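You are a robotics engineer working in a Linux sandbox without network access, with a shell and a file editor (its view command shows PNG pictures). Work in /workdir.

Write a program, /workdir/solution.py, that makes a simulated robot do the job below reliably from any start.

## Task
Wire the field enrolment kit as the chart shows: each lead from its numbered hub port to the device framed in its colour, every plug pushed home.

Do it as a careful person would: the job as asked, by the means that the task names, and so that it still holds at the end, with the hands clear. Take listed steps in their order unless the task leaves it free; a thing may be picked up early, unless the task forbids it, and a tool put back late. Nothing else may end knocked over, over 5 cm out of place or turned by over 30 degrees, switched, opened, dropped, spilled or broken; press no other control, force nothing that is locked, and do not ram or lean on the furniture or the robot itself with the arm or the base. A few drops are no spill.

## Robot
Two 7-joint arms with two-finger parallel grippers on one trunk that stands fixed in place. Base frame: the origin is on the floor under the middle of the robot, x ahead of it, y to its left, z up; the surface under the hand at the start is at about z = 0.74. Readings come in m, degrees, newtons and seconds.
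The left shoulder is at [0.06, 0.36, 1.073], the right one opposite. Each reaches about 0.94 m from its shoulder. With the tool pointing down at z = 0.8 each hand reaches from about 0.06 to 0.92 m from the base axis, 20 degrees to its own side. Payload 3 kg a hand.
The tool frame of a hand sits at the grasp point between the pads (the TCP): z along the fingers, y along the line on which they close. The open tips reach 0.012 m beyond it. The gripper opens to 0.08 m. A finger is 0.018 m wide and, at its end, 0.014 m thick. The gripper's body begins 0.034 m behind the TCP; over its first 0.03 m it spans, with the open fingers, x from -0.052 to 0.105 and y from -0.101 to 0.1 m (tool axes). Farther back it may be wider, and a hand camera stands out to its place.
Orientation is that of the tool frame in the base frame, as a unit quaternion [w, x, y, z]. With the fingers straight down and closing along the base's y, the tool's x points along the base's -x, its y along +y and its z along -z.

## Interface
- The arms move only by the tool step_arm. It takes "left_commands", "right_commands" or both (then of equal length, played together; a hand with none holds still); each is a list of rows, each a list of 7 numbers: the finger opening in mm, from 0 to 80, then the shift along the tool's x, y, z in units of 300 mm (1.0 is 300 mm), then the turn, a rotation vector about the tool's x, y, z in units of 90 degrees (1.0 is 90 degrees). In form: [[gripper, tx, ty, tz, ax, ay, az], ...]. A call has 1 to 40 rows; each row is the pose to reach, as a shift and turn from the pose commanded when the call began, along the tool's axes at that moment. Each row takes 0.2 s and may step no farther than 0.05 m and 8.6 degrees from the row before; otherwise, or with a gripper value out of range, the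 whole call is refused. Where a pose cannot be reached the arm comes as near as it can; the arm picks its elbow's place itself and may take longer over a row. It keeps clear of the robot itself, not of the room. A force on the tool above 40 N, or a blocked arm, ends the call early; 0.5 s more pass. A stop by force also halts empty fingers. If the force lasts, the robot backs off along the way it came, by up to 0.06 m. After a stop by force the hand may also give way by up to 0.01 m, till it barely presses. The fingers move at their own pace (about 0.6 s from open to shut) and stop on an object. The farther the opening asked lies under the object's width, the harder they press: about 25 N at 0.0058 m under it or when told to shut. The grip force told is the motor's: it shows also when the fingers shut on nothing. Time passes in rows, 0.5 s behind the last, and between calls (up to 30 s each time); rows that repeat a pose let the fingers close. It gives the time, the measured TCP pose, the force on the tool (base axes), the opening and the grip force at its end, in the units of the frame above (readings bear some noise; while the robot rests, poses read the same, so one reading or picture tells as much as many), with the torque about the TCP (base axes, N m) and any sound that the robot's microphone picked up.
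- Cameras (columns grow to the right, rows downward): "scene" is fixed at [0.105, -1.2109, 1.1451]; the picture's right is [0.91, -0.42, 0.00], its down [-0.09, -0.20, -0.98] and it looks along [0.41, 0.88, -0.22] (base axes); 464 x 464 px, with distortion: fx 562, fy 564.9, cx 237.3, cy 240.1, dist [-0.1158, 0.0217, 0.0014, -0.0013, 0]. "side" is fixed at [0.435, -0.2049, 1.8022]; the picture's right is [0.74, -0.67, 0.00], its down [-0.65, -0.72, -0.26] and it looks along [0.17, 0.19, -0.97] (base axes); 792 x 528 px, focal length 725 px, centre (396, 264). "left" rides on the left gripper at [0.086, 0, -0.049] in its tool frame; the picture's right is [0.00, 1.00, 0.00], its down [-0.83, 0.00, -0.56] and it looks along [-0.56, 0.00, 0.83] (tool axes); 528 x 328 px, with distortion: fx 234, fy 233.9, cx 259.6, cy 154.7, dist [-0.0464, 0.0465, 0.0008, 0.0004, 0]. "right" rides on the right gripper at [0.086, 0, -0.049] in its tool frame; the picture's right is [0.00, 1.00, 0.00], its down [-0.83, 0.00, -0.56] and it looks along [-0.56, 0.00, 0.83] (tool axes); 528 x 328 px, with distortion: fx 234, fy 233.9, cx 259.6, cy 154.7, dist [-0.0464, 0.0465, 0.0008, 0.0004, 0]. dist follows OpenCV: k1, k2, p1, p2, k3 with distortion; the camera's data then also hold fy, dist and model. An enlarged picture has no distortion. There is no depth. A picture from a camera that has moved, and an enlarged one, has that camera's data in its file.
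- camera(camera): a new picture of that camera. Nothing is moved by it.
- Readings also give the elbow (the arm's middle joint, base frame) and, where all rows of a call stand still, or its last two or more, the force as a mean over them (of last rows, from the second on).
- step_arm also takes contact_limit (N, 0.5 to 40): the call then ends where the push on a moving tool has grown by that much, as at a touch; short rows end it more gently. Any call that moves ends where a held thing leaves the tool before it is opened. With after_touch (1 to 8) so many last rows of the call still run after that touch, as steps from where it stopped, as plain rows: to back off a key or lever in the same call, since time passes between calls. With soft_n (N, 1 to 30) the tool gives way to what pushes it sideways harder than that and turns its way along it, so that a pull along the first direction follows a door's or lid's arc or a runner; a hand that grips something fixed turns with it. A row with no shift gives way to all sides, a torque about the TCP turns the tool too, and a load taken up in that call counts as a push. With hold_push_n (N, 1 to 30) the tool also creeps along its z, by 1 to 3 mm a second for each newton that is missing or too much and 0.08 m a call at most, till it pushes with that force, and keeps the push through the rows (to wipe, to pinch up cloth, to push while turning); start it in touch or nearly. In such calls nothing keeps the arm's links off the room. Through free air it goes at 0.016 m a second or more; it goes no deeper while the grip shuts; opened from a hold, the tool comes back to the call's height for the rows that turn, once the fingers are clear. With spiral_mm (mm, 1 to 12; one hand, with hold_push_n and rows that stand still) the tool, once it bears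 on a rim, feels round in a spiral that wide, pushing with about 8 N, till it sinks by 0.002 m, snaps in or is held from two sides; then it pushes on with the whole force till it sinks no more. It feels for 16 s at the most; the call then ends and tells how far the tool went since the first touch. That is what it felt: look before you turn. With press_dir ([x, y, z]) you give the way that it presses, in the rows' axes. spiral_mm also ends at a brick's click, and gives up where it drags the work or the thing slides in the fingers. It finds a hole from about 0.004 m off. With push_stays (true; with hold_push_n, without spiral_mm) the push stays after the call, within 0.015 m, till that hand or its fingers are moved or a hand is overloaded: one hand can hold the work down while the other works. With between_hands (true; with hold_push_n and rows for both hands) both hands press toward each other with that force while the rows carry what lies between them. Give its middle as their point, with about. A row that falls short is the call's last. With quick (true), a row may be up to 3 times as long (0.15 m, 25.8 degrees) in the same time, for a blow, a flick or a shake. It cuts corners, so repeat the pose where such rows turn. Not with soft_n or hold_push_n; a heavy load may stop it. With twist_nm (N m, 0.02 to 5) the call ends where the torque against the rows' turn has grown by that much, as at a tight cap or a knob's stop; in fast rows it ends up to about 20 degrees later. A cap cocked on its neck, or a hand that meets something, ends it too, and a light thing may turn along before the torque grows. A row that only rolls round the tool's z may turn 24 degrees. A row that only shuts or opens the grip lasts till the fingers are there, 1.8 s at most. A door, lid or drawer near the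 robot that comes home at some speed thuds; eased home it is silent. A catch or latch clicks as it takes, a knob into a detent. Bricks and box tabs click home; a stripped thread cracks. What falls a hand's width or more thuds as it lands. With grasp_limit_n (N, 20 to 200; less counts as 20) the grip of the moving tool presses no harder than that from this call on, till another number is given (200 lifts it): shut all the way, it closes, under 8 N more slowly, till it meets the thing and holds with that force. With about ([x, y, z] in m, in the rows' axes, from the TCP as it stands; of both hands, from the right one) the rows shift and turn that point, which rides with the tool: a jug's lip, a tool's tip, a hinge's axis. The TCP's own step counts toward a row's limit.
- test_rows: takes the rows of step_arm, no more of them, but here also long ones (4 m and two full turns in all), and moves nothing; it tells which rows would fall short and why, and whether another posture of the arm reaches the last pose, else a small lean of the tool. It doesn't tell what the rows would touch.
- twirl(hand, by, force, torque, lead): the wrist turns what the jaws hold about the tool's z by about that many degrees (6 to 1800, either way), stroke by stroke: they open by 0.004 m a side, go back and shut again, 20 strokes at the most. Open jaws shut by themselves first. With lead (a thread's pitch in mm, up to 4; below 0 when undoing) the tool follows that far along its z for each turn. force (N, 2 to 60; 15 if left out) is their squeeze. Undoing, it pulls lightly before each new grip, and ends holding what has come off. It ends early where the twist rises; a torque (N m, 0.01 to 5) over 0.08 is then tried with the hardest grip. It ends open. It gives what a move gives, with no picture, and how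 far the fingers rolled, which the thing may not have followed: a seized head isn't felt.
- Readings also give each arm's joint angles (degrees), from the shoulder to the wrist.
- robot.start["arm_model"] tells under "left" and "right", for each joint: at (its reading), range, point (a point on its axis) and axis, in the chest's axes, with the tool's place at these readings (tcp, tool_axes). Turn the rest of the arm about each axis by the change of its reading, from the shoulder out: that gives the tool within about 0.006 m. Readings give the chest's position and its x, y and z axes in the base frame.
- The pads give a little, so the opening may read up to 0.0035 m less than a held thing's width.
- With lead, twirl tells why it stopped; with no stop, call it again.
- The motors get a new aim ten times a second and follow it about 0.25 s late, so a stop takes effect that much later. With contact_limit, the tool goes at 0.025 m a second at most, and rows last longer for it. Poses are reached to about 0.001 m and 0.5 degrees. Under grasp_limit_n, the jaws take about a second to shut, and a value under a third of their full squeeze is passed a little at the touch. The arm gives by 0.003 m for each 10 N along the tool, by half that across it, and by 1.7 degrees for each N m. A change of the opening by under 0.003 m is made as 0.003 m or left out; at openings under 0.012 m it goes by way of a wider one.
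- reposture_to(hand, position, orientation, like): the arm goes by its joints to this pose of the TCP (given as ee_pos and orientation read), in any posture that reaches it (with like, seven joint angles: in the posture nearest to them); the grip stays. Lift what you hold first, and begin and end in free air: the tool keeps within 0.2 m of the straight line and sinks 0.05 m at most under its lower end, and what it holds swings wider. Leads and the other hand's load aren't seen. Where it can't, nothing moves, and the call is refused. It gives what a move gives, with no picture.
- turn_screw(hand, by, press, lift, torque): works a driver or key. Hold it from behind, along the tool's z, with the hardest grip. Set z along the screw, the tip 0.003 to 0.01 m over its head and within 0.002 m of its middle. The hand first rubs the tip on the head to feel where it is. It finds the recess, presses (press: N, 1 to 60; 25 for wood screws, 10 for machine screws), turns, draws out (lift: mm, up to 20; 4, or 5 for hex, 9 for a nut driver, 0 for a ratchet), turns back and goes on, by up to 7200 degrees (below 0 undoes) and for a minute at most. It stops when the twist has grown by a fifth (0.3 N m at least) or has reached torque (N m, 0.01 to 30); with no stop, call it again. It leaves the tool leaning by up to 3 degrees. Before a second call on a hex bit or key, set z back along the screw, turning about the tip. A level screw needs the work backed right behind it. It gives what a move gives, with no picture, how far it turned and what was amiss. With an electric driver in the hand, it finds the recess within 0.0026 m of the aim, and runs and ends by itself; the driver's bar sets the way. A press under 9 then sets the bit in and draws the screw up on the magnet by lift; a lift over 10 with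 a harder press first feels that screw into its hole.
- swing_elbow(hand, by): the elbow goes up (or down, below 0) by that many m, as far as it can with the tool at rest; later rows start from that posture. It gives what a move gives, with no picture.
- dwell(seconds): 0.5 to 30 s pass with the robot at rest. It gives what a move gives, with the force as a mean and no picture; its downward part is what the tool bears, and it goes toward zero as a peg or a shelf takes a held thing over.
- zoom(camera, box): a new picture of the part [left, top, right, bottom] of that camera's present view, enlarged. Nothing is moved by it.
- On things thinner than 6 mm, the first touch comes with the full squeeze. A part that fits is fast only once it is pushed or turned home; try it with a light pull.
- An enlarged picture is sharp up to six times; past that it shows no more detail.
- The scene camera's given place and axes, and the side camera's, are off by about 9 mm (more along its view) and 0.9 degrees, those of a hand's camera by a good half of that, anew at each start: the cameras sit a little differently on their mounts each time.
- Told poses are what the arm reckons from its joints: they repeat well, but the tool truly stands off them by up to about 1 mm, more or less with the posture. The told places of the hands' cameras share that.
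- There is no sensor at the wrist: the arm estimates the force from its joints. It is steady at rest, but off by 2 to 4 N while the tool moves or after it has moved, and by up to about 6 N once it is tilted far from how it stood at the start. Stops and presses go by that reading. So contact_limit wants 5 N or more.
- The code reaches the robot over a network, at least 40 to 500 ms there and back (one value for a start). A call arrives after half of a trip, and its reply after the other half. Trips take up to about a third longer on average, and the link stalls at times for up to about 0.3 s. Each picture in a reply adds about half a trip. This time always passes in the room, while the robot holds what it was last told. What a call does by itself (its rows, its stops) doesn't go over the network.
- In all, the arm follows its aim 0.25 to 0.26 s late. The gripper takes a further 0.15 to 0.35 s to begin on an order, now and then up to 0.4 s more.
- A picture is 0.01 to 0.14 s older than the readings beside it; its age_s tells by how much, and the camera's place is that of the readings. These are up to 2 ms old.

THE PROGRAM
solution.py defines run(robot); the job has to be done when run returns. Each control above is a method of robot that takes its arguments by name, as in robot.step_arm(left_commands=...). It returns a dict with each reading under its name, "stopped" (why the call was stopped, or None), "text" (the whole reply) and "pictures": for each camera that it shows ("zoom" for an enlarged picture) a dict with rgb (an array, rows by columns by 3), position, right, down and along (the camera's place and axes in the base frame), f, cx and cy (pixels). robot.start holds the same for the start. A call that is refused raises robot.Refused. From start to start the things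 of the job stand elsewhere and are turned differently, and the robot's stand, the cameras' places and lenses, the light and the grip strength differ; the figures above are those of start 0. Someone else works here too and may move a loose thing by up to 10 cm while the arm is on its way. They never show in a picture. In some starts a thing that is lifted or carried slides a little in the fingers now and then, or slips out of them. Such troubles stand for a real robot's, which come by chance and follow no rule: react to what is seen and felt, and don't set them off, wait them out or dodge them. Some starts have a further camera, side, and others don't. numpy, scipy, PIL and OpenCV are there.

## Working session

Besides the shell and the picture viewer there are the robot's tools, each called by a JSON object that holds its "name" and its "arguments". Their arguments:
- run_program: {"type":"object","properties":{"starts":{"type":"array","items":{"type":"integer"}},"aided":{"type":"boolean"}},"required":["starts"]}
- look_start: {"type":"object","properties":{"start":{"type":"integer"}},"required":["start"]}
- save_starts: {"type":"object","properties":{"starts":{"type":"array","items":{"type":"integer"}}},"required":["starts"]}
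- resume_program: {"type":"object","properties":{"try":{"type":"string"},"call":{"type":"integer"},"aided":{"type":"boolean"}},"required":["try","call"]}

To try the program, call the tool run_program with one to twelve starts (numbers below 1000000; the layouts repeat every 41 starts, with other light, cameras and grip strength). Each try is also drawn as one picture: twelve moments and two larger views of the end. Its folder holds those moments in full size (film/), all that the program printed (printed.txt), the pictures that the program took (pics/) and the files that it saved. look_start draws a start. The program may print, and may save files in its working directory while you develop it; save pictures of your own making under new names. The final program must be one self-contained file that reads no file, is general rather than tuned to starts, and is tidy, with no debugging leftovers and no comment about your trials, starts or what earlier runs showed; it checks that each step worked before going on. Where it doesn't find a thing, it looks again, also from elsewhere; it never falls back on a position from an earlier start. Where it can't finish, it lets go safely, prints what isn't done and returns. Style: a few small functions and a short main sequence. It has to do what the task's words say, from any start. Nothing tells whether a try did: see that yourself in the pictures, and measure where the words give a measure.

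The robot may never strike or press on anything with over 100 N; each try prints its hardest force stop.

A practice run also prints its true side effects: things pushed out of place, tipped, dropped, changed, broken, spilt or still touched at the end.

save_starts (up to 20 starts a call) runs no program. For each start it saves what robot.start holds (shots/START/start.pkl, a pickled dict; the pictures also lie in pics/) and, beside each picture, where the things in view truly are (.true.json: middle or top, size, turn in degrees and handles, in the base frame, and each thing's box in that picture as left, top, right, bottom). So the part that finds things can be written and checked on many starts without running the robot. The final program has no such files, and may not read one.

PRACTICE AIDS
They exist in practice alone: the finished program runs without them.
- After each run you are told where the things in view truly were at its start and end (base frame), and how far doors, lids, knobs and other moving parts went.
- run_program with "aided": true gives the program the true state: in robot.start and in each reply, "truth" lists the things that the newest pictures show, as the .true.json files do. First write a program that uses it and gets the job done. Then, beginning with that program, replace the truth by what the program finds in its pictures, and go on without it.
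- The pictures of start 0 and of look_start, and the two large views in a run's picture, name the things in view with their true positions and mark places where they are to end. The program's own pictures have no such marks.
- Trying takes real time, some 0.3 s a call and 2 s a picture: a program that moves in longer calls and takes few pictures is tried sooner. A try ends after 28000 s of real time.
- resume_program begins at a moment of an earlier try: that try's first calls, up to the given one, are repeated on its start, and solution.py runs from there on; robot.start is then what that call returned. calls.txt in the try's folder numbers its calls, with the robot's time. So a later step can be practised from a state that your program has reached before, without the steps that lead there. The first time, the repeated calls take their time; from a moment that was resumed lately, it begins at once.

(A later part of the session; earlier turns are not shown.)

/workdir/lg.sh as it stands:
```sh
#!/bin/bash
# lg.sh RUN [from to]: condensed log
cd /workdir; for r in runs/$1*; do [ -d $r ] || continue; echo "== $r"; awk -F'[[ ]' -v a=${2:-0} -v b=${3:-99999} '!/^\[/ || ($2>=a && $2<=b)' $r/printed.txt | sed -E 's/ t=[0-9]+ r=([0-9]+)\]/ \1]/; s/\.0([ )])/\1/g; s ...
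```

```bash
cd /workdir && cat src/d_act.py
```

```text
# ---------------------------------------------------------------- the job's state

class Job:
    """The hands, the sockets' places, and which sockets hold their plug. A socket is (colour, "hub" or "device")."""

    def __init__(self, hands, chart, devices):
        self.hands, self.chart = hands, chart
        self.sockets = {(colour, "hub"): y for colour, y in zip(chart, PORT_Y)}
        self.sockets.update({(colour, "device"): y for colour, y in devices.items()})
        self.done = set()
        self.attempts = {socket: [] for socket in self.sockets}

    def open_sockets(self, colour):
        return [socket for socket in self.sockets if socket[0] == colour and socket not in self.done]

    def clearance(self, pose, opening):
        """The least distance (m) between a hand in this pose and the kit with its plugs."""
        span, unit = opening / 2 + 0.014, np.linspace(-1, 1, 21)
        outline = [mesh([-0.009, 0.009], span * unit, [0.012, -0.01]),
                   mesh([-0.020, 0.0, 0.020], 0.101 * unit, [-0.034, -0.05, -0.07, -0.09]),
                   mesh(-0.036 + 0.016 * unit, [-0.02, 0.0, 0.02], [-0.046, -0.06]),
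                   mesh([0.06, 0.085, 0.105], [-0.03, 0.0, 0.03], [-0.04, -0.07])]
        points = pose[:3] + np.vstack([part.reshape(-1, 3) for part in outline]) @ tool_axes(*pose[3:]).T
        blocks = [(0.0, 0.0, 0.16, HUB_HEIGHT)]
        blocks += [(0.0, y, 0.036, KINDS[colour].device) for (colour, end), y in self.sockets.items() if end != "hub"]
        blocks += [(-0.031, self.sockets[socket], KINDS[socket[0]].width / 2, PORT_Z + 0.0065) for socket in self.done]
        return min(np.max([front - points[:, 0], np.abs(points[:, 1] - y) - half, points[:, 2] - top], 0).min()
                   for front, y, half, top in blocks)


def survey(job):
    """Map the leads from above both sides; look again from elsewhere while a loose plug is missing."""
    scene = Scene()
    first = 1 if min(job.hands, key=lambda hand: abs(hand.pose[1])).pose[1] > 0 else -1
    places = [(-0.165, 0.25 * first, 0.28), (-0.165, -0.25 * first, 0.28), (-0.14, 0.0, 0.24),
              (-0.11, 0.36, 0.2), (-0.11, -0.36, 0.2), (-0.24, 0.3, 0.24), (-0.24, -0.3, 0.24)]
    for count, place in enumerate(places):
        if count >= 2 and all(sum(plug.colour == colour for plug in scene.plugs) >= len(job.open_sockets(colour))
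                              for colour in KINDS):
            break
        pose = np.array([*place, 0, -15, 0])
        hand = max(job.hands, key=lambda each: each.spare_reach(pose))
        travel(job, hand, pose, grip=80)
        scene.add(hand.look())
    return scene


def make_way(job, hand, y):
    for other in job.hands:
        if other is not hand and other.side * (other.pose[1] - y) < 0.42:
            other.park()


def travel(job, hand, *poses, **options):
    """Move the empty hand over the kit and the leads to the first pose and on. Returns whether it got there."""
    goal = np.array(poses[0])
    make_way(job, hand, goal[1])
    for again in (False, True):
        if again or abs(hand.reading("joint angles")[2]) > 70:
            hand.unwind()
        height = max(0.125, min(hand.pose[2], goal[2]))
        hand.move([*hand.pose[:2], max(hand.pose[2], height)], [*goal[:2], max(goal[2], height), *goal[3:]], *poses,
                  hold=1, **options)
        if hand.off_by(poses[-1]) < 0.005:
            return True
    return False


# ---------------------------------------------------------------- drawing plugs away from the kit

def low_edge(pitch, roll=0.0, opening=0.0):
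    """Where the fingertips' lowest edge lies from the TCP: (ahead, up)."""
    cos, sin = direction(pitch)
    return 0.012 * sin - 0.009 * cos, -0.012 * cos - 0.009 * sin - (opening / 2 + 0.014) * abs(np.sin(np.radians(roll)))


def outline(plug):
    kind = KINDS[plug.colour]
    return along(plug, *np.moveaxis(mesh(np.linspace(-0.019, HALF_BODY + 0.6 * kind.tip, 14),
                                         np.linspace(-0.5, 0.5, 5) * kind.width, 0.0)[..., :2], -1, 0)).reshape(-1, 2)


def plugs_within(scene, plug, frame, forward, sideways):
    """Whether a plug other than this one reaches into a box that is given ahead of and beside a frame."""
    for other in scene.plugs:
        if np.hypot(other.x - plug.x, other.y - plug.y) > 0.004:
            ahead, left = ((outline(other) - [frame.x, frame.y]) @ turn("z", frame.heading)[:2, :2]).T
            if ((forward[0] < ahead) & (ahead < forward[1]) & (sideways[0] < left) & (left < sideways[1])).any():
                return True
    return False


def hook_pose(x, y, height=0.0):
    ahead, up = low_edge(25)
    return np.array([x - ahead, y, height - up, 0, 25, 0])


def plan_hook(job, scene, plug, goal):
    """The best place (cost, x, y) to set the shut fingers down beyond a plug's cord, or None."""
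    cord, others, options = scene.trace(plug), scene.others(plug.colour), []
    for index in range(2, len(cord) - 4, 2):
        y = cord[index, 1]
        beyond = cord[np.abs(cord[:, 1] - y) < 0.016, 0].max() + 0.002
        if abs(y - plug.y) < 0.031 or beyond < goal:
            continue
        for gap in (0.006, 0.004, 0.002, 0.0005, -0.002, 0.010, 0.014):
            x, place = beyond + gap, Plug("", beyond + gap, y, 0, 0)
            if (x > -0.017 or job.clearance(hook_pose(x, y), 0) < 0.001
                    or plugs_within(scene, plug, place, (-0.006, 0.02), (-0.017, 0.017))):
                continue
            cords = scene.read(others, mesh(x + np.arange(-0.001, 0.006, 0.001), y + np.linspace(-0.014, 0.014, 8),
                                            0.0)[..., :2]).mean()
            swept = plugs_within(scene, plug, place, (goal - x - 0.005, 0.0), (-0.016, 0.016))
            options.append((0.004 * index + 0.15 * cords + 0.04 * swept + 15 * max(0.004 - gap, 0)
                            + 3 * max(gap - 0.006, 0), x, y))
    return min(options, default=None)


def plan_nudge(job, scene, plug):
    """A place (cost, x, y) on top of a plug that lies too near the kit to get behind its cord, or None."""
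    kind, options = KINDS[plug.colour], []
    for y in plug.y + np.array([0.0, -0.01, 0.01, -0.02, 0.02]):
        for x in plug.x + kind.width / 2 - np.arange(0.002, kind.width - 0.001, 0.001):
            if job.clearance(hook_pose(x, y, kind.height), 0) > 0.001:
                options.append((0.3 + 10 * (plug.x + kind.width / 2 - x) + 0.5 * abs(y - plug.y), x, y))
                break
    return min(options, default=None)


def hook(job, x, y, goal):
    """Set the shut fingers down at (x, y) and draw what lies before them to x = goal."""
    landing = hook_pose(x, y)
    hand = max(job.hands, key=lambda each: each.spare_reach(landing))
    if travel(job, hand, landing + [0, 0, 0.05, 0, 0, 0], landing + [0, 0, 0.02, 0, 0, 0], grip=0):
        hand.move(landing, step=0.004, contact_limit=7)
    height = hand.pose[2] - landing[2]
    if height > 0.016:
        hand.shift(dx=-0.02, dz=0.05)
    elif height > 0.007:
        hand.move(hand.pose[:3] + [0, 0, -0.001], hand.pose[:3] + [-0.018, 0, -0.001], step=0.004, touching=True)
        hand.shift(dz=0.05)
    else:
        end = hook_pose(goal, y, 0.0003)
        hand.move(hook_pose(x - 0.006, y, 0.0003), end, end, end + [0.006, 0, 0.004, 0, 0, 0],
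                  end + [0.006, 0, 0.05, 0, 0, 0], step=0.018)


def lanes(scene, side):
    """For the plugs on one side, the x to which each has to be drawn so that the fingers get at all of them."""
    goals = []
    for plug in sorted((plug for plug in scene.plugs if plug.y * side > 0), key=lambda each: -each.x):
        if abs(direction(plug.heading)[1]) > 0.7:
            goal = min([plug.x, -0.116] + [x - (0.02 + (KINDS[plug.colour].width + KINDS[other.colour].width) / 2)
                                          for other, x in goals if abs(other.y - plug.y) < 0.036])
            goals.append((plug, max(goal, -0.305)))
    return goals


def rake(job, scene):
    """Draw one plug on each side, the outermost that needs it, into its lane. Returns whether anything was done."""
    acted = False
    for side in (1, -1):
        short = [(plug, goal) for plug, goal in lanes(scene, side)[::-1] if plug.x - goal > 0.004]
        plans = [(plan_hook(job, scene, plug, goal), goal) for plug, goal in short]
        plans += [(plan_nudge(job, scene, plug), goal) for plug, goal in short if plug.x > -0.05]
        for plan, goal in plans:
            if plan:
                hook(job, *plan[1:], goal - 0.004)
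                acted = True
                break
    return acted


# ---------------------------------------------------------------- picking up

# The hand's pose on the lying plug, this far back from its middle and turned by spin from its heading.
Grasp = namedtuple("Grasp", "hand pose opening back spin cost")
# (pitch, back, spin, cost): holds that fit a socket, then holds that only serve to lay the plug elsewhere.
HOLDS = [(14, 0.006, 0, 0.0), (14, 0.010, 0, 0.1), (24, 0.007, 0, 0.1), (24, 0.011, 0, 0.15), (32, 0.009, 0, 0.25)]
HOLDS += [(8, back, spin, 1.2 + abs(back) * 5)
          for back in (-0.009, 0.003, 0.027, 0.044, 0.06, 0.076) for spin in (0, 180)]


def on_body(grasp):
    return grasp.back < HALF_BODY


def fits_socket(grasp):
    return grasp.spin == 0 and 0.005 < grasp.back < HALF_BODY


def pose_at(spot, grasp):
    """The hand's pose that lays the held plug on a spot."""
    yaw = grasp.pose[3] + wrap(spot.heading + grasp.spin - grasp.pose[3])
    return np.array([*along(spot, -grasp.back, 0.0), grasp.pose[2], yaw, grasp.pose[4], 0])


def socket_pose(job, socket, grasp, gap=0.0):
    """The hand's pose with the held plug's body this far before its socket."""
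    rise = grasp.pose[2] - KINDS[socket[0]].height / 2
    return np.array([-gap - HALF_BODY - grasp.back, job.sockets[socket], PORT_Z + rise, 0, grasp.pose[4], 0])


def can_insert(job, socket, grasp):
    home = socket_pose(job, socket, grasp)
    return (fits_socket(grasp) and home[4] > 5 and grasp.hand.spare_reach(home) > -0.002
            and job.clearance(home, KINDS[socket[0]].width) > 0.001)


def hold_place(scene, plug, back):
    """The place and heading of a lead this far back from its plug's middle."""
    if back < 0.03:
        return Plug(plug.colour, *along(plug, -back, 0.0), plug.heading, 0)
    cord, index = scene.trace(plug), round((back - 0.024) / 0.004)
    ahead = cord[index - 2] - cord[index + 2]
    return Plug(plug.colour, *cord[index], np.degrees(np.arctan2(ahead[1], ahead[0])), 0)


def plan_grasps(job, scene, plug, socket, holds=HOLDS):
    """The ways to take this plug for this socket, the best first."""
    cords, grasps = scene.others(plug.colour), []
    for pitch, back, spin, cost in holds:
        width = KINDS[plug.colour].width if back < HALF_BODY else 0.007
        opening, place = width + 0.005, hold_place(scene, plug, back)
        place = place._replace(heading=place.heading + spin)
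        forward, reach = (-0.007, 0.013), opening / 2 + 0.0145
        if plugs_within(scene, plug, place, forward, (-reach, reach)):
            continue
        ahead = np.linspace(*forward, 10)[:, None]
        under = scene.read(cords, along(place, ahead, np.linspace(-reach, reach, 31))).mean()
        over = scene.read(cords, along(place, ahead, np.linspace(-0.3, 0.3, 5) * width)).mean()
        for hand, lean in itertools.product(job.hands, (0, 4)):
            yaw = wrap(place.heading + 45 * hand.side) - 45 * hand.side
            roll = lean * -np.sign(direction(yaw)[1])
            height = (0.004 if under > 0.02 and back < 0.03 else 0.001) - low_edge(pitch, roll, opening)[1]
            pose = np.array([place.x, place.y, height, yaw, pitch, roll])
            if hand.spare_reach(pose) > 0 and job.clearance(pose, opening) > 0.003:
                grasp = Grasp(hand, pose, opening, back, spin, 0)
                spare = min(hand.spare_reach(socket_pose(job, socket, grasp)), hand.spare_reach(pose))
                tried = sum((hand, back, spin) == earlier for earlier in job.attempts[socket])
                relay = fits_socket(grasp) and not can_insert(job, socket, grasp)
                grasps.append(grasp._replace(cost=cost + (2 if back < 0.03 else 12) * under + 8 * over + 0.01 * lean
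                                             + 0.7 * tried + 0.9 * relay - 0.3 * spare))
    return sorted(grasps, key=lambda grasp: grasp.cost)


def grips(hand, size):
    """Whether the shut fingers hold something of this size."""
    return -0.0017 < hand.reading("opening") - size < 0.0006


def holding(grasp, kind):
    if on_body(grasp):
        return grips(grasp.hand, kind.width) or grips(grasp.hand, kind.height)
    return 0.002 < grasp.hand.reading("opening") < 0.0075


def pick(job, plug, socket, grasp):
    """Look again from close by and take the plug. Returns the grasp as it came out, or None."""
    hand = grasp.hand
    if not travel(job, hand, aim([plug.x, plug.y, 0.005], grasp.pose[3], 14, 0.16), grip=1000 * grasp.opening):
        return None
    scene = Scene((max(plug.x - 0.12, -0.37), min(plug.x + 0.12, -0.002)), (plug.y - 0.12, plug.y + 0.12))
    seen = [each for each in scene.add(hand.look()).plugs
            if each.colour == plug.colour and np.hypot(each.x - plug.x, each.y - plug.y) < 0.02]
    grasps = [each for plug in seen[:1] for each in plan_grasps(job, scene, plug, socket)
              if each.hand is hand and each.cost < grasp.cost + 0.8 and abs(each.pose[3] - grasp.pose[3]) < 45]
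    if not grasps:
        return None
    grasp = grasps[0]
    above = grasp.pose + [0, 0, 0.016, 0, 0, 0]
    hand.move(above + [0, 0, 0.035, 0, 0, 0], above, grip=1000 * grasp.opening, hold=1)
    if hand.off_by(above) < 0.003:
        hand.move(grasp.pose, step=0.004, contact_limit=7)
    if hand.off_by(grasp.pose) < 0.007:
        hand.shift(grip=0, hold=1, touching=True)
        if holding(grasp, KINDS[plug.colour]):
            return grasp._replace(pose=hand.measured())
        hand.shift(grip=1000 * grasp.opening, hold=1)
    hand.shift(dz=0.06)
    return None


# ---------------------------------------------------------------- plugging in and laying down

def carry(job, hand, goal):
    """Take the held plug to a pose before the kit, by a way that lays the slack cord down without a twist."""
    start, across = hand.pose, goal[1] - hand.pose[1]
    make_way(job, hand, goal[1])
    bight = [min(start[0] + 0.25 * abs(across), -0.1), start[1] + 0.4 * across, 0.062, 0.4 * start[3]]
    front = [np.clip(start[0], -0.2, -0.15), goal[1], 0.06, *goal[3:]]
    hand.move([*start[:2], 0.04], bight, front, goal, step=0.03, hold=1)
    return hand.off_by(goal) < 0.005


def regauge(grasp, kind):
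    """The grasp, corrected by a picture of how the plug really sits between the fingers."""
    hand = grasp.hand
    pose = hand.measured()
    pivot = pose[:3] + 0.008 * tool_axes(*pose[3:])[:, 2]
    middle = pose[:3] + [grasp.back, 0, kind.height / 2 - grasp.pose[2]]
    lift, tilt = see_held(hand.look([170, 195, 362, 314]), pivot, middle, kind)
    if abs(tilt) <= 5:
        return grasp._replace(pose=grasp.pose - [0, 0, lift + 0.02 * direction(tilt)[1], 0, 0, 0])
    back, _, up = middle - pivot + turn("y", tilt) @ (pivot - pose[:3] + [0, 0, lift])
    return grasp._replace(back=back, pose=np.array([*grasp.pose[:2], kind.height / 2 - up, 0, pose[4] - tilt, 0]))


def push_home(hand, rim):
    """Push the plug ever harder until it snaps in, unless its tip stays on the socket's rim."""
    for force in (16, 20, 24, 28, 31, 33):
        x = hand.measured()[0]
        if hand.snapped or (force > 24 and x < rim + 0.004):
            break
        hand.move([x + force / 3300], step=0.004, hold=1, touching=True)
    return hand.snapped


def let_go(hand, kind):
    hand.move(hand.measured()[:1], touching=True)
    hand.shift(grip=1000 * kind.width + 6, hold=1)
    hand.move(hand.pose[:3] + [-0.004, 0, 0.02], hand.pose[:3] + [-0.02, 0, 0.06])


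def plug_in(job, socket, grasp):
    """Carry the held plug to its socket and push it home. Returns the grasp as it is now."""
    hand, kind = grasp.hand, KINDS[socket[0]]
    arrived = carry(job, hand, socket_pose(job, socket, grasp, kind.tip + 0.022))
    for feel in (False, True):
        if not arrived or not grips(hand, kind.width):
            break
        grasp = regauge(grasp, kind)
        if not can_insert(job, socket, grasp):
            break
        rim, hand.snapped = socket_pose(job, socket, grasp, kind.tip), False
        hand.move(rim - [0.012, 0, 0, 0, 0, 0], rim - [0.005, 0, 0, 0, 0, 0], hold=1)
        hand.move(socket_pose(job, socket, grasp), step=0.002, contact_limit=7)
        if feel:
            hand.shift(hold=9, hold_push_n=18, spiral_mm=4, press_dir=tool_axes(*hand.pose[3:])[0].tolist())
            hand.pose = hand.measured()
        if push_home(hand, rim[0]):
            let_go(hand, kind)
            job.done.add(socket)
            break
        hand.move([rim[0] - 0.008], rim - [0.022, 0, 0, 0, 0, 0], step=0.01, hold=1)
    return grasp


def far_end(job, scene, plug):
    """Where the other end of this plug's lead is, and whether it is plugged in."""
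    for socket in job.done:
        if socket[0] == plug.colour:
            return np.array([-2 * HALF_BODY, job.sockets[socket]]), True
    ends = [[other.x, other.y] for other in scene.plugs if other.colour == plug.colour]
    return np.array(ends[0] if ends else scene.trace(plug, CORD_SPAN)[-1]), False


def free_spot(job, scene, plug, socket, grasp, stretch):
    """The hand's pose that lays the held plug where it is easy to take again, with its cord stretched if asked."""
    hand, (anchor, plugged), spots = grasp.hand, far_end(job, scene, plug), []
    cords = scene.others(plug.colour)
    for x, y in itertools.product(np.arange(-0.27, -0.11, 0.015), np.arange(-0.52, 0.53, 0.02)):
        span, outward = np.hypot(x - anchor[0], y - anchor[1]), np.degrees(np.arctan2(y - anchor[1], x - anchor[0]))
        for heading in (outward,) if stretch else (plug.heading, np.clip(plug.heading, -50, 50)):
            spot = Plug(plug.colour, x, y, heading, 0)
            pose, box = pose_at(spot, grasp), along(spot, np.linspace(-0.03, 0.03, 13)[:, None], np.linspace(-0.025, 0.025, 13))
            if (span < CORD_SPAN + 0.05 * (not plugged) and np.hypot(x - plug.x, y - plug.y) > 0.03
                    and hand.spare_reach(pose) > 0):
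                cost = 0.6 * np.linalg.norm(pose[:2] - hand.pose[:2]) + 0.001 * abs(pose[3] - hand.pose[3])
                spots.append((cost + scene.read(cords, box).mean() + 4 * stretch * max(CORD_SPAN - span, 0), spot))
    for _, spot in sorted(spots):
        pose = pose_at(spot, grasp)
        if (not plugs_within(scene, plug, spot, (-0.03 - grasp.back, 0.035), (-0.032, 0.032))
                and job.clearance(pose, grasp.opening) > 0.003
                and any(can_insert(job, socket, each) for each in plan_grasps(job, scene, spot, socket, HOLDS[:4]))):
            return pose
    return pose_at(plug, grasp)


def lay_down(job, scene, plug, socket, grasp):
    """Lay the held plug on a free spot. One that lay on its side rolls flat once its cord is stretched."""
    hand, kind = grasp.hand, KINDS[plug.colour]
    scene.plugs = [other for other in scene.plugs if other != plug]
    grasp = grasp._replace(pose=np.array([*grasp.pose[:3], hand.pose[3], max(grasp.pose[4], -20), 0]))
    pose = free_spot(job, scene, plug, socket, grasp, on_body(grasp) and not grips(hand, kind.width))
    make_way(job, hand, pose[1])
    hand.move([min(hand.pose[0], -0.08), hand.pose[1], 0.06], [*pose[:2], 0.06, *pose[3:]], step=0.02, contact_limit=12)
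    hand.move([*hand.pose[:2], pose[2] + 0.016])
    hand.move([*hand.pose[:2], pose[2]], step=0.004, contact_limit=7)
    hand.shift(grip=1000 * grasp.opening + 4, hold=3)
    hand.shift(dz=0.06)
```

```bash
cd /workdir && cat src/e_plan.py src/xdev.py
```

```text
# ---------------------------------------------------------------- the order of work

def lies_over(scene, upper, lower):
    """How much more of the second cord than of the first is hidden where the two meet."""
    widths = [scene.masks[colour].sum(0) for colour in (upper, lower)]
    lines = []
    for colour, width in zip((upper, lower), widths):
        seen = np.flatnonzero(width > 2)
        middle = np.arange(len(scene.points)) @ scene.masks[colour][:, seen] / width[seen]
        lines.append(np.interp(np.arange(len(width)), seen, middle, left=np.nan, right=np.nan))
    meeting = np.abs(lines[0] - lines[1]) < 2.5
    return np.minimum(widths[0], 4)[meeting].sum() - np.minimum(widths[1], 4)[meeting].sum()


def hub_order(job, scene):
    """The order for the hub ends that leaves no cord hooked round another."""
    ends = {}
    for colour in KINDS:
        plugs = sorted((plug for plug in scene.plugs if plug.colour == colour), key=lambda plug: -plug.y)
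        ends[colour] = (plugs[0], plugs[-1]) if plugs else (Plug(colour, -0.2, 0, 0, 0),) * 2
    sides = {colour: np.sign(job.sockets[colour, "device"]) for colour in KINDS}
    wishes = []
    for one, other in itertools.combinations(KINDS, 2):
        (a, b), (c, d) = ends[one], ends[other]
        nearer = [np.interp(y, [b.y, a.y], [b.x, a.x]) > np.interp(y, [d.y, c.y], [d.x, c.x])
                  for y in (min(a.y, c.y), max(b.y, d.y))]
        if nearer[0] == nearer[1]:
            first = nearer[0]
        else:
            first = lies_over(scene, one, other) > 0
            if sides[one] != sides[other] and nearer[0] == (sides[one] < 0):
                first = not first
        apart = abs(job.sockets[one, "hub"] - job.sockets[other, "hub"])
        weight = 0.3 if sides[one] == sides[other] else 1 + (apart / 0.1) ** 3
        wishes.append((one, other, weight) if first else (other, one, weight))
    return min(itertools.permutations(KINDS),
               key=lambda order: sum(weight for one, other, weight in wishes if order.index(one) > order.index(other)))


def plug_for(job, scene, socket):
    """The loose plug that belongs in this socket: of two, the one on the device's side goes to the device."""
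    colour, end = socket
    plugs = sorted((plug for plug in scene.plugs if plug.colour == colour), key=lambda plug: -plug.score)
    plugs = sorted(plugs[:len(job.open_sockets(colour))], key=lambda plug: plug.y * job.sockets[colour, "device"])
    return plugs[0 if end == "hub" else -1] if plugs else None


def advance(job, scene, socket):
    """One attempt to bring a plug nearer to being in this socket. Returns whether there was anything to try."""
    plug, attempts = plug_for(job, scene, socket), job.attempts[socket]
    grasps = plan_grasps(job, scene, plug, socket) if plug else []
    if not (grasps and (fits_socket(grasps[0]) or len(attempts) % 2)) and rake(job, scene):
        attempts.append(None)
        return True
    if not grasps:
        return False
    grasp = pick(job, plug, socket, grasps[0])
    attempts.append(None if grasp else (grasps[0].hand, grasps[0].back, grasps[0].spin))
    kind = KINDS[plug.colour]
    if grasp and grips(grasp.hand, kind.width) and can_insert(job, socket, grasp):
        grasp = plug_in(job, socket, grasp)
    if grasp and socket not in job.done and grasp.hand.reading("opening") > 0.002:
        lay_down(job, scene, plug, socket, grasp)
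    return True


def wire(job, order):
    """Plug in the hub ends in this order and then the device ends; a stubborn one waits for the others."""
    sockets = [(colour, "hub") for colour in order]
    sockets += sorted(((colour, "device") for colour in KINDS), key=lambda socket: abs(job.sockets[socket]))
    while True:
        todo = [socket for socket in sockets if socket not in job.done and len(job.attempts[socket]) < 15]
        scene = todo and survey(job)
        if not any(advance(job, scene, socket) for socket in sorted(todo, key=lambda each: len(job.attempts[each]) // 5)):
            return


def spread_out(job):
    """Draw the plugs away from the kit and from each other. Returns the order for the hub ends."""
    scene = survey(job)
    order = hub_order(job, scene)
    for _ in range(14):
        if not rake(job, scene):
            break
        scene = survey(job)
    return order


def prepare(robot):
    hands = [Hand(robot, "left"), Hand(robot, "right")]
    if not find_hub(robot, hands):
        return None
    hands = [hand for hand in hands if calibrate(take_turn(hands, hand))]
    chart = hands and read_chart(hands[-1])
    devices = chart and find_devices(hands)
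    return Job(hands, chart, devices) if devices else None


# ================================================================ dev
import time, pickle, inspect, base64
np.set_printoptions(suppress=True, linewidth=200, precision=4)
N = [0]; T0 = time.time(); G = {'t': 0}
def log(*a): print('[%d t=%.0f r=%.0f]' % (N[0], G['t'], time.time() - T0), *a, flush=True)
def mm(p): return '(' + ' '.join('%.1f' % (v * (1000 if i < 3 else 1)) for i, v in enumerate(p)) + ')'
def ps(p): return '%s(%.0f %.0f %.0f %.2f)' % (p.colour[:3], p.x * 1e3, p.y * 1e3, p.heading, p.score)
def js(h): return 'J' + str(h.reading('joint angles').round().astype(int).tolist()).replace(' ', '')
def truth(job, *cols):
    h = job.hands[0]; out = []
    for t in h.robot.truth or []:
        if 'plug' in t['name'] and (not cols or t['name'].split()[0] in cols):
            c = turn('z', -h.frame[3]) @ (np.array(t['centre']) - h.frame[:3])
            out.append('%s%s y%.0f t%.0f' % (t['name'][:3], mm(c), wrap(t['yaw'] + 90), t['tilt']))
    log('TRUTH', '; '.join(out))
class Spy:
    def __init__(s, r):
        s.r = r; s.start = r.start; s.Refused = r.Refused; s.truth = r.start.get('truth')
    def __getattr__(s, k):
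        f = getattr(s.r, k)
        def g(**kw):
            L = f(**kw); N[0] += 1; G['t'] = L.get('t', G['t'])
            if 'truth' in L and L['truth']: s.truth = L['truth']
            for l in L['text'].split('\n'):
                if not l.startswith(('t:', 'left_', 'right_', 'chest', 'left joints', 'right joints')) and 'stops so far' not in l and l.strip() and k in ('step_arm', 'reposture_to', 'swing_elbow') and 'as was asked' not in l and not l.startswith('done'):
                    log('      >', l[:150])
            return L
        return g
_look = Hand.look
def look(s, box=None):
    v = _look(s, box)
    pickle.dump((v.picture, s.frame, s.mount, s.name, s.measured(), s.robot.truth, G.get('ctx')), open('p%03d_%s.pkl' % (N[0], inspect.stack()[1].function), 'wb'))
    return v
Hand.look = look
_move = Hand.move
def move(s, *w, **k):
    r = _move(s, *w, **k)
    if 'contact_limit' in k or 'hold_push_n' in k or k.get('touching') or not r:
        log('    ', s.name[0], 'to', mm(w[-1]), 'at', mm(s.measured()), 'F', s.force().round(0), 'op %.1f' % (1e3 * s.reading('opening')), '' if r else 'STOP')
    return r
Hand.move = move
def spy(name, before=None, after=None):
    f = globals()[name]
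    def g(*a, **k):
        if before: log(name, before(*a, **k))
        r = f(*a, **k)
        if after: log(name, '->', after(r, *a))
        return r
    globals()[name] = g
def gs(g): return g and '%s %s back %.0f spin %d cost %.2f' % (g.hand.name, mm(g.pose), g.back * 1e3, g.spin, g.cost)
def _sv(r, job):
    G['job'] = job
    pickle.dump(dict(hands=[(h.name, h.frame, h.mount) for h in job.hands], chart=job.chart, sockets=job.sockets, done=job.done, order=G.get('order'), plugs=[tuple(p) for p in r.plugs]), open('s%03d.pkl' % N[0], 'wb'))
    now = sorted(r.plugs, key=lambda p: (p.y < 0, -p.x)); old = G.get('plugs', []); G['plugs'] = now
    same = lambda p, ps_: any(p.colour == q.colour and np.hypot(p.x - q.x, p.y - q.y) < 0.004 and abs(wrap(p.heading - q.heading)) < 8 for q in ps_)
    odd = [t for t in (job.hands[0].robot.truth or []) if 'plug' in t['name'] and 0.7475 < t['centre'][2] < 0.77]
    return '%d: ' % len(now) + ' '.join(ps(p) for p in now if not same(p, old)) + ''.join(' ^%s%.0f' % (t['name'][:3], (t['centre'][2] - .74) * 1e3) for t in odd)
spy('survey', None, _sv)
spy('calibrate', None, lambda r, h: (h.name, r, h.frame, h.mount))
spy('find_devices', None, lambda r, *a: r and {k: round(float(v) * 1e3, 1) for k, v in r.items()})
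spy('read_chart', None, lambda r, *a: r)
spy('hub_order', None, lambda r, *a: G.update(order=r) or r)
spy('hook', lambda job, *a: mm(a[:3]))
spy('pick', lambda job, plug, socket, g: '%s %s %s' % (ps(plug), socket, gs(g)), lambda r, *a: gs(r))
spy('plug_in', lambda job, socket, g: G.update(sock=socket) or socket, lambda r, job, socket, g: socket in job.done)
_rg = regauge
def regauge(g, kind):
    G['ctx'] = (G['sock'], g.pose, g.back, 0); return _rg(g, kind)
spy('see_held', None, lambda r, *a: 'lift %.1f tilt %.0f' % (r[0] * 1e3, r[1]))
spy('lay_down', lambda job, scene, plug, *a: ps(plug))
spy('free_spot', None, lambda r, *a: (mm(r), a[-1]))
_un = Hand.unwind
def unwind(s):
    a = js(s); _un(s); log('unwind', s.name, a, js(s))
Hand.unwind = unwind
STATE = None
def run(robot):
    robot = Spy(robot)
    if STATE:
        st = pickle.loads(base64.b64decode(STATE)); N[0] = st['n']
        hands = []
        for name, frame, mount in st['hands']:
            h = Hand(robot, name); h.mount = mount; h.set_frame(frame); hands.append(h)
        job = Job(hands, st['chart'], {c: y for (c, e), y in st['sockets'].items() if e == 'device'}); job.done = st['done']
        G['order'] = st['order']
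        if 'experiment' in globals(): return experiment(job)
        order = st['order']
        if st.get('rake'): spread_out(job)
    else:
        job = prepare(robot)
        order = spread_out(job)
    wire(job, order)
    for h in job.hands: h.park()
    log('DONE', len(job.done), [s for s in job.sockets if s not in job.done])
```

```bash
cd /workdir && W=200 ./lg.sh 014 | grep -v '      >' | grep -v ' to (' | head -150
```

```text
== runs/014_start0
[90 227] survey -> 14: ora(-128 357 96 0.89) whi(-132 293 100 0.80) yel(-149 157 101 0.98) blu(-165 271 101 0.97) gre(-172 340 82 0.96) red(-212 191 105 0.95) pur(-222 263 87 1.00) whi(-122 -258 -90 0
[90 227] pick whi(-132 293 100 0.80) ('white', 'hub') left (-130.6 286.8 14.8 100 14 -0) back 6 spin 0 cost 0.03
[92 232] pick -> None
[96 238] survey -> 14: ^ora8
[96 238] pick whi(-131 292 102 0.81) ('white', 'hub') right (-130.1 285.8 14.8 102 14 -0) back 6 spin 0 cost 0.03
[102 253] pick -> right (-129.6 280.8 18.7 105 14.1 -0.1) back 6 spin 0 cost 0.16
[102 253] plug_in ('white', 'hub')
[104 288] see_held -> lift -1 tilt 0
[108 322] > heard: snap
[111 328] plug_in -> True
[116 340] survey -> 13: ora(-126 346 99 0.91) whi(-121 -293 -97 0.89) ora(-124 -183 -109 0.72) ^ora8
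[116 340] pick ora(-124 -183 -109 0.72) ('orange', 'hub') right (-121.7 -177.7 17.8 -109 14 0) back 6 spin 0 cost 0.20
[122 363] pick -> right (-123 -185 18.2 -109.9 14 -0.3) back 6 spin 0 cost 0.27
[122 363] plug_in ('orange', 'hub')
[124 395] see_held -> lift 1.5 tilt -2
[130 423] > heard: snap
[133 428] plug_in -> True
[138 438] survey -> 12: ora(-138 391 148 0.90) whi(-117 -296 -74 0.91) ^ora8
[138 439] pick blu(-164 271 101 0.94) ('blue', 'hub') right (-163.2 264.8 17.8 101 14 -0) back 6 spin 0 cost 0.19
[144 455] pick -> right (-164.6 268.6 18.1 102 14 0.2) back 6 spin 0 cost 0.18
[144 455] plug_in ('blue', 'hub')
[146 496] see_held -> lift 0 tilt 0
[151 523] > heard: snap
[154 527] plug_in -> True
[158 533] survey -> 11: whi(-89 -361 -79 0.89) blu(-189 -301 -129 0.99) pur(-230 -283 -89 1.00) ^ora8
[158 533] pick yel(-149 157 101 0.99) ('yellow', 'hub') right (-147.9 151.4 14.8 101 14 -0) back 6 spin 0 cost -0.03
[164 543] pick -> right (-148.6 154 14.7 101.8 14.1 0) back 6 spin 0 cost -0.03
[164 543] plug_in ('yellow', 'hub')
[166 572] see_held -> lift 0.3 tilt 0
[171 595] > heard: snap
[174 599] plug_in -> True
[178 605] survey -> 10: whi(-88 -373 -88 0.85) yel(-129 -415 -81 0.97) ^ora8
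[178 605] pick red(-178 -351 -88 0.98) ('red', 'hub') right (-178.2 -345 14.8 -88 14 0) back 6 spin 0 cost -0.01
[183 613] pick -> right (-177.4 -346.5 14.6 -86.9 13.9 -0.1) back 6 spin 0 cost -0.01
[183 613] plug_in ('red', 'hub')
[186 664] see_held -> lift 0.3 tilt 2
[192 688] > heard: snap
[195 693] plug_in -> True
[200 706] survey -> 9: red(-199 228 124 0.98) whi(-84 -361 -95 0.85) yel(-130 -426 -94 0.95) blu(-205 -159 156 0.93) ^ora8
[200 706] pick pur(-223 263 87 1.00) ('purple', 'hub') right (-223 257.3 14.8 87 14 -0) back 6 spin 0 cost -0.02
[206 719] pick -> right (-222.7 260.2 14.9 87 13.9 0.3) back 6 spin 0 cost -0.02
[206 719] plug_in ('purple', 'hub')
[208 749] see_held -> lift -0.7 tilt 7
[208 749] plug_in -> False
[208 749] lay_down pur(-223 263 87 1.00)
[208 749] free_spot -> ('(-183.2 -103.8 15.8 50 7.1 0)', False)
[217 801] survey -> 9: red(-192 248 90 0.99) yel(-131 -432 -97 0.95) pur(-173 -98 -11 0.99) blu(-204 -168 172 0.94) pur(-219 -314 -93 1.00) ^red8 ^ora8
[217 802] pick pur(-173 -98 -11 0.99) ('purple', 'hub') right (-178.6 -96.9 14.8 -11 14 0) back 6 spin 0 cost -0.01
[223 813] pick -> right (-175.6 -97.4 14.8 -14.1 14.2 -0.3) back 6 spin 0 cost -0.03
[223 813] plug_in ('purple', 'hub')
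[225 828] see_held -> lift 0 tilt 2
[230 865] > heard: snap
[233 880] plug_in -> True
[237 890] survey -> 9: blu(-10 -94 -59 0.71) whi(-85 -364 -108 0.84) pur(-217 -316 -84 1.00) ^red8 ^ora8
[237 890] pick gre(-254 -199 -94 0.97) ('green', 'hub') right (-253.2 -192.7 17.8 -94 14 0) back 6 spin 0 cost 0.19
[242 906] pick -> right (-253.5 -193.9 18.6 -91.9 14 -0.1) back 6 spin 0 cost 0.19
[242 906] plug_in ('green', 'hub')
[245 950] see_held -> lift -0.5 tilt 4
[251 982] > heard: snap
[254 989] plug_in -> True
[259 1000] survey -> 9: gre(-172 345 86 0.96) red(-196 253 79 0.93) whi(-59 -69 119 0.60) whi(-81 -357 -104 0.84) ^ora8
[259 1000] pick ora(-139 392 150 0.88) ('orange', 'device') left (-132.6 388.8 17.4 -210 24 -4) back 7 spin 0 cost 0.14
[262 1009] > left hand out of reach, approached as far as the arm can: row 7 (row 7: joint 7 at its end (1 is at the shoulder); short by 0.001 m and 4 degrees)
[263 1010] > left hand out of reach, approached as far as the arm can: row 2 (row 2: joint 7 at its end (1 is at the shoulder); short by 0.011 m and 0 degrees)
[263 1010] pick -> None
[266 1013] > left hand out of reach, approached as far as the arm can: row 1 (row 1: joint 7 at its end (1 is at the shoulder); short by 0.011 m and 0 degrees)
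[267 1020] unwind left J[-51,82,86,104,-92,96,-209] J[68,56,-66,107,44,57,83]
[269 1025] survey -> 8: whi(-84 -365 -108 0.84) ^ora8
[269 1025] pick ora(-139 392 147 0.89) ('orange', 'device') left (-136.5 390.7 14.1 -33 8 0) back 3 spin 180 cost 1.20
[274 1033] pick -> left (-132.8 386.8 13.9 -31.1 8 -0) back 3 spin 180 cost 1.20
[274 1033] lay_down ora(-139 392 147 0.89)
[274 1033] free_spot -> ('(-253.6 517.3 13.9 -63.1 8 0)', True)
[283 1104] survey -> 9: whi(-38 24 -43 0.64) ora(-246 500 110 0.95) whi(-76 -62 116 0.61) whi(-76 -335 -95 0.85) ^ora8
[283 1104] pick ora(-246 500 110 0.95) ('orange', 'device') left (-243.9 494.4 16.6 110 14 -4) back 6 spin 0 cost 0.03
[288 1113] pick -> left (-244.6 496.3 16.4 114.2 14.1 -4) back 6 spin 0 cost 0.04
[288 1113] lay_down ora(-246 500 110 0.95)
[288 1113] free_spot -> ('(-207.7 514.4 16.4 112.1 14.1 0)', True)
[297 1146] survey -> 7: ora(-208 517 105 0.95) whi(-77 -343 -93 0.83) ^ora8
[297 1146] pick ora(-208 517 105 0.95) ('orange', 'device') left (-206.1 510.9 16.6 105 14 -4) back 6 spin 0 cost 0.03
[302 1156] pick -> left (-206 513.8 16.6 106.9 14.1 -4) back 6 spin 0 cost 0.03
[302 1156] lay_down ora(-208 517 105 0.95)
[302 1156] free_spot -> ('(-252.3 514.6 16.6 116.9 14.1 0)', True)
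[311 1192] survey -> 7: gre(-171 346 -86 0.67) ora(-248 503 108 0.94) ^ora8
[311 1192] pick ora(-248 503 108 0.94) ('orange', 'device') left (-246.1 497.6 16.6 108 14 -4) back 6 spin 0 cost 0.03
[316 1199] pick -> left (-246 499.7 17.1 109.9 14.1 -4.1) back 6 spin 0 cost 0.03
[316 1199] lay_down ora(-248 503 108 0.94)
[316 1200] free_spot -> ('(-207.7 514.4 17.1 112.1 14.1 0)', True)
[325 1233] survey -> 7: gre(-172 345 87 0.97) ora(-208 517 106 0.94) whi(-76 -335 -93 0.85) ^ora8
[325 1233] pick yel(-130 -435 -98 0.92) ('yellow', 'device') right (-128.8 -429.4 14.8 -98 14 0) back 6 spin 0 cost -0.02
[330 1242] pick -> right (-128.7 -430.6 14.5 -99 13.8 -0.1) back 6 spin 0 cost -0.02
[330 1242] plug_in ('yellow', 'device')
[332 1265] see_held -> lift 0.5 tilt 1
[336 1279] > heard: snap
[339 1284] plug_in -> True
[343 1289] survey -> 8: blu(-13 -96 -64 0.63) yel(-15 -190 10 0.60) ^ora8
[343 1289] hook (-65.9 -303.1 -120)
[350 1307] survey -> 8: whi(-125 -334 -103 0.87) ^ora8
[350 1307] pick whi(-125 -334 -103 0.87) ('white', 'device') right (-123.7 -328.2 14.8 -103 14 0) back 6 spin 0 cost -0.01
[355 1319] pick -> right (-126.5 -331.8 14.9 -105.7 14 0) back 6 spin 0 cost -0.01
[355 1319] plug_in ('white', 'device')
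[357 1351] see_held -> lift -1.2 tilt 1
[362 1380] > heard: snap
[365 1384] plug_in -> True
[369 1389] survey -> 7: whi(-105 76 69 0.60) whi(-115 48 -107 0.63) blu(-216 -173 172 0.93) ^ora8
[369 1389] pick gre(-172 345 86 0.97) ('green', 'device') left (-172.1 339.3 17.8 86 14 -0) back 6 spin 0 cost 0.10
[374 1402] pick -> left (-170.7 339.5 18.2 85 14.1 0.2) back 6 spin 0 cost 0.16
[374 1402] plug_in ('green', 'device')
[376 1424] see_held -> lift -0.2 tilt -1
[380 1441] > heard: snap
[383 1448] plug_in -> True
[387 1453] survey -> 6: whi(-41 25 -46 0.65) red(-241 269 111 0.90) whi(-15 -280 -9 0.63) ^ora8
[387 1453] pick blu(-216 -173 173 0.92) ('blue', 'device') right (-209.7 -174.1 17.8 173 14 -0) back 6 spin 0 cost 0.06
[392 1469] pick -> right (-214.6 -173.9 14.8 172 14.1 -0.1) back 6 spin 0 cost -0.02
[392 1469] plug_in ('blue', 'device')
[394 1512] see_held -> lift -0.2 tilt 1
[400 1537] > heard: snap
[403 1542] plug_in -> True
[407 1547] survey -> 4: ^ora8
[407 1547] pick red(-241 269 112 0.87) ('red', 'device') right (-239.1 263.8 14.8 112 14 -0) back 6 spin 0 cost 0.93
[413 1561] pick -> right (-240.1 266.3 14.7 111 13.9 -0.2) back 6 spin 0 cost 0.93
[413 1561] lay_down red(-241 269 112 0.87)
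[413 1561] free_spot -> ('(-213.9 275.4 14.7 50 13.9 0)', False)
[423 1609] survey -> 5: red(-209 293 81 0.82) yel(-15 -190 10 0.62) ^ora8
[423 1609] pick red(-209 293 81 0.82) ('red', 'device') left (-209.6 286.7 14.8 81 14 -0) back 6 spin 0 cost -0.01
[428 1619] pick -> left (-206.9 288.3 14.5 80.9 14.1 0.1) back 6 spin 0 cost -0.01
[428 1619] plug_in ('red', 'device')
[430 1646] see_held -> lift -0.5 tilt 0
[435 1665] > heard: snap
[438 1669] plug_in -> True
[442 1674] survey -> 3: ^ora8
[442 1674] pick pur(-217 -316 -80 1.00) ('purple', 'device') right (-218.9 -305.2 17.5 -80 24 4) back 11 spin 0 cost 0.17
[447 1683] pick -> right (-218.5 -307.1 17.5 -79.9 24.1 4) back 11 spin 0 cost 0.17
[447 1683] plug_in ('purple', 'device')
[449 1701] see_held -> lift 0.3 tilt 3
[457 1731] > heard: snap
[460 1735] plug_in -> True
[464 1740] survey -> 1: ^ora8
[464 1740] pick ora(-208 515 107 0.95) ('orange', 'device') left (-206.2 509.6 16.6 107 14 -4) back 6 spin 0 cost 0.03
[469 1750] pick -> left (-205.1 512 16.7 107.6 13.9 -4.1) back 6 spin 0 cost 0.03
[469 1750] lay_down ora(-208 515 107 0.95)
[469 1750] free_spot -> ('(-252.3 514.6 16.7 116.9 13.9 0)', True)
[478 1800] survey -> 1: ora(-247 501 112 0.95) ^ora8
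[478 1800] pick ora(-247 501 112 0.95) ('orange', 'device') left (-244.4 495.4 16.6 112 14 -4) back 6 spin 0 cost 0.03
[483 1810] pick -> left (-244 499 16.8 113.9 13.9 -4) back 6 spin 0 cost 0.03
[483 1810] lay_down ora(-247 501 112 0.95)
[483 1811] free_spot -> ('(-207.7 514.4 16.8 112.1 13.9 0)', True)
[492 1850] survey -> 2: ora(-207 517 106 0.95) whi(-15 -279 -9 0.62) ^ora8
[492 1850] pick ora(-207 517 106 0.95) ('orange', 'device') left (-205.7 510.9 16.6 106 14 -4) back 6 spin 0 cost 0.03
[497 1860] pick -> left (-204.5 512.7 16.8 107.2 13.9 -4.1) back 6 spin 0 cost 0.03
```

```bash
cd /workdir && cat dv.py sv.py pk.py; ls runs; ls runs/014*/ | head -20
```

```text
import pickle, numpy as np, cv2, glob
import solution as S
def V(f):
    d=pickle.load(open(f,'rb')); v=S.View(d[0],d[1],d[2]); v.d=d; return v
def u8(a): return np.ascontiguousarray(np.clip(a,0,255).astype(np.uint8)[...,::-1])
def sheet(ims,cols,out='v/m.png'):
    ims=list(ims)
    H=max(i.shape[0] for i in ims); W=max(i.shape[1] for i in ims)
    ims=[np.pad(i,((0,H-i.shape[0]),(0,W-i.shape[1]),(0,0))) for i in ims]
    while len(ims)%cols: ims.append(ims[0]*0)
    cv2.imwrite(out,np.vstack([np.hstack(ims[i:i+cols]) for i in range(0,len(ims),cols)]))
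def tk(v,name=None):
    "truth in kit frame"
    out=[]
    for t in v.d[5] or []:
        if 'plug' in t['name']:
            c=S.turn('z',-v.d[1][3])@(np.array(t['centre'])-v.d[1][:3]); out.append((t['name'].split()[0],c,S.wrap(t['yaw']+90-v.d[1][3]),t['tilt']))
    return out
class FakeRobot:
    def __init__(s,n=0): s.start=pickle.load(open('shots/%d/start.pkl'%n,'rb'))
def load(run,n,start=None):
    "job and scene at survey n"
    run=glob.glob('runs/%s*'%run)[0]; start=int(run.split('start')[1])%41 if start is None else start
    num=lambda f:int(f.split('/')[-1][1:].split('_')[0].split('.')[0])
    st=pickle.load(open(run+'/s%03d.pkl'%n,'rb')); r=FakeRobot(start); hands=[]
    for name,frame,mount in st['hands']:
        h=S.Hand(r,name); h.mount=mount; h.set_frame(frame); hands.append(h)
    job=S.Job(hands,st['chart'],{c:y for (c,e),y in st['sockets'].items() if e=='device'}); job.done=st['done']
    prev=max([num(f) for f in glob.glob(run+'/s[0-9]*.pkl') if num(f)<n],default=-1)
    views=[V(p) for p in sorted(glob.glob(run+'/p*_survey.pkl'),key=num) if prev<num(p)<=n]
    sc=S.Scene()
    for v in views: sc.add(v)
    return job,sc,views
#!/usr/bin/env python3
"""sv.py run cols scale [numbers...] : rectified surveys with detections"""
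import sys
from dv import *
run=glob.glob('runs/%s*'%sys.argv[1])[0]; cols=int(sys.argv[2]); sc=float(sys.argv[3])
ss=sorted(glob.glob(run+'/s[0-9]*.pkl'),key=lambda f:int(f.split('/s')[-1][:-4])); ps=sorted(glob.glob(run+'/p*_survey.pkl'))
num=lambda f:int(f.split('/')[-1][1:].split('_')[0].split('.')[0])
want=[int(a) for a in sys.argv[4:]]
ims=[]; prev=-1
r=.001/sc; xs=np.arange(.05,-.35,-r); ys=np.arange(.56,-.56,-r); P=S.mesh(xs,ys,.0055)
for f in ss:
    n=num(f); mine=[p for p in ps if prev<num(p)<=n][:2]; prev=n
    if want and n not in want: continue
    im=np.zeros(P.shape,np.float32); best=np.full(P.shape[:2],9.)
    for p in mine:
        v=V(p); t=v.sample(P); d=np.where(t.sum(2)>0,np.linalg.norm(P-v.origin,axis=-1),9); m=d<best; im[m]=t[m]; best=np.minimum(best,d)
    im=u8(im*min(1.6,150/np.median(im[...,1]))); st=pickle.load(open(f,'rb'))
    for p in st['plugs']:
        p=S.Plug(*p); a,b=S.along(p,0,0),S.along(p,.03,0)
        q=lambda a:(int((.56-a[1])/r),int((.05-a[0])/r))
        cv2.line(im,q(a),q(b),(0,0,0),1); cv2.circle(im,q(a),2,(0,0,0),-1)
    cv2.putText(im,str(n),(3,14),0,.5,(0,255,255),1); ims.append(im)
sheet(ims,cols)
#!/usr/bin/env python3
"""pk.py cols scale files.pkl... -> v/m.png (rotated 180)"""
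import sys, cv2, numpy as np, pickle
cols,sc=int(sys.argv[1]),float(sys.argv[2])
ims=[]
for f in sys.argv[3:]:
    im=pickle.load(open(f,'rb'))[0]['rgb'][::-1,::-1,::-1]
    im=cv2.resize(im,None,fx=sc,fy=sc,interpolation=cv2.INTER_CUBIC if sc>1 else cv2.INTER_AREA)
    cv2.putText(im,f.split('start')[-1][:-4],(3,14),0,.5,(0,255,255),1)
    ims.append(im)
H=max(i.shape[0] for i in ims); W=max(i.shape[1] for i in ims)
ims=[np.pad(i,((0,H-i.shape[0]),(0,W-i.shape[1]),(0,0))) for i in ims]
while len(ims)%cols: ims.append(ims[0]*0)
cv2.imwrite('v/m.png',np.vstack([np.hstack(ims[i:i+cols]) for i in range(0,len(ims),cols)]))
003_start0
004_start0
005_start0
006_start0
007_start0
008_start0
009_start0
010_start11
010_start27
010_start37
010_start5
011_start0
012_start0
013_start0
014_start0
calls.txt
film
film.png
p088_survey.pkl
p090_survey.pkl
p092_pick.pkl
p094_survey.pkl
p096_survey.pkl
p099_pick.pkl
p104_regauge.pkl
p114_survey.pkl
p116_survey.pkl
p119_pick.pkl
p124_regauge.pkl
p136_survey.pkl
p138_survey.pkl
p141_pick.pkl
p146_regauge.pkl
p156_survey.pkl
p158_survey.pkl
```

```bash
cd /workdir && python3 sv.py 014 2 0.7 90 116 138 158 178 200 237 259 283 464 && cp v/m.png v/a.png && python3 pk.py 3 1.0 runs/014_start0/p{092,099,119}_pick.pkl runs/014_start0/p{286,300,314}_pick.pkl 2>&1 | tail -1; ls runs/014_start0/*pick*
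```

```text
FileNotFoundError: [Errno 2] No such file or directory: 'runs/014_start0/p286_pick.pkl'
runs/014_start0/p092_pick.pkl
runs/014_start0/p099_pick.pkl
runs/014_start0/p119_pick.pkl
runs/014_start0/p141_pick.pkl
runs/014_start0/p161_pick.pkl
runs/014_start0/p180_pick.pkl
runs/014_start0/p203_pick.pkl
runs/014_start0/p220_pick.pkl
runs/014_start0/p239_pick.pkl
runs/014_start0/p261_pick.pkl
runs/014_start0/p271_pick.pkl
runs/014_start0/p285_pick.pkl
runs/014_start0/p299_pick.pkl
runs/014_start0/p313_pick.pkl
runs/014_start0/p327_pick.pkl
runs/014_start0/p352_pick.pkl
runs/014_start0/p371_pick.pkl
runs/014_start0/p389_pick.pkl
runs/014_start0/p410_pick.pkl
runs/014_start0/p425_pick.pkl
runs/014_start0/p444_pick.pkl
runs/014_start0/p466_pick.pkl
runs/014_start0/p480_pick.pkl
runs/014_start0/p494_pick.pkl
runs/014_start0/p508_pick.pkl
runs/014_start0/p522_pick.pkl
runs/014_start0/p536_pick.pkl
runs/014_start0/p550_pick.pkl
runs/014_start0/p564_pick.pkl
runs/014_start0/p578_pick.pkl
runs/014_start0/p592_pick.pkl
```

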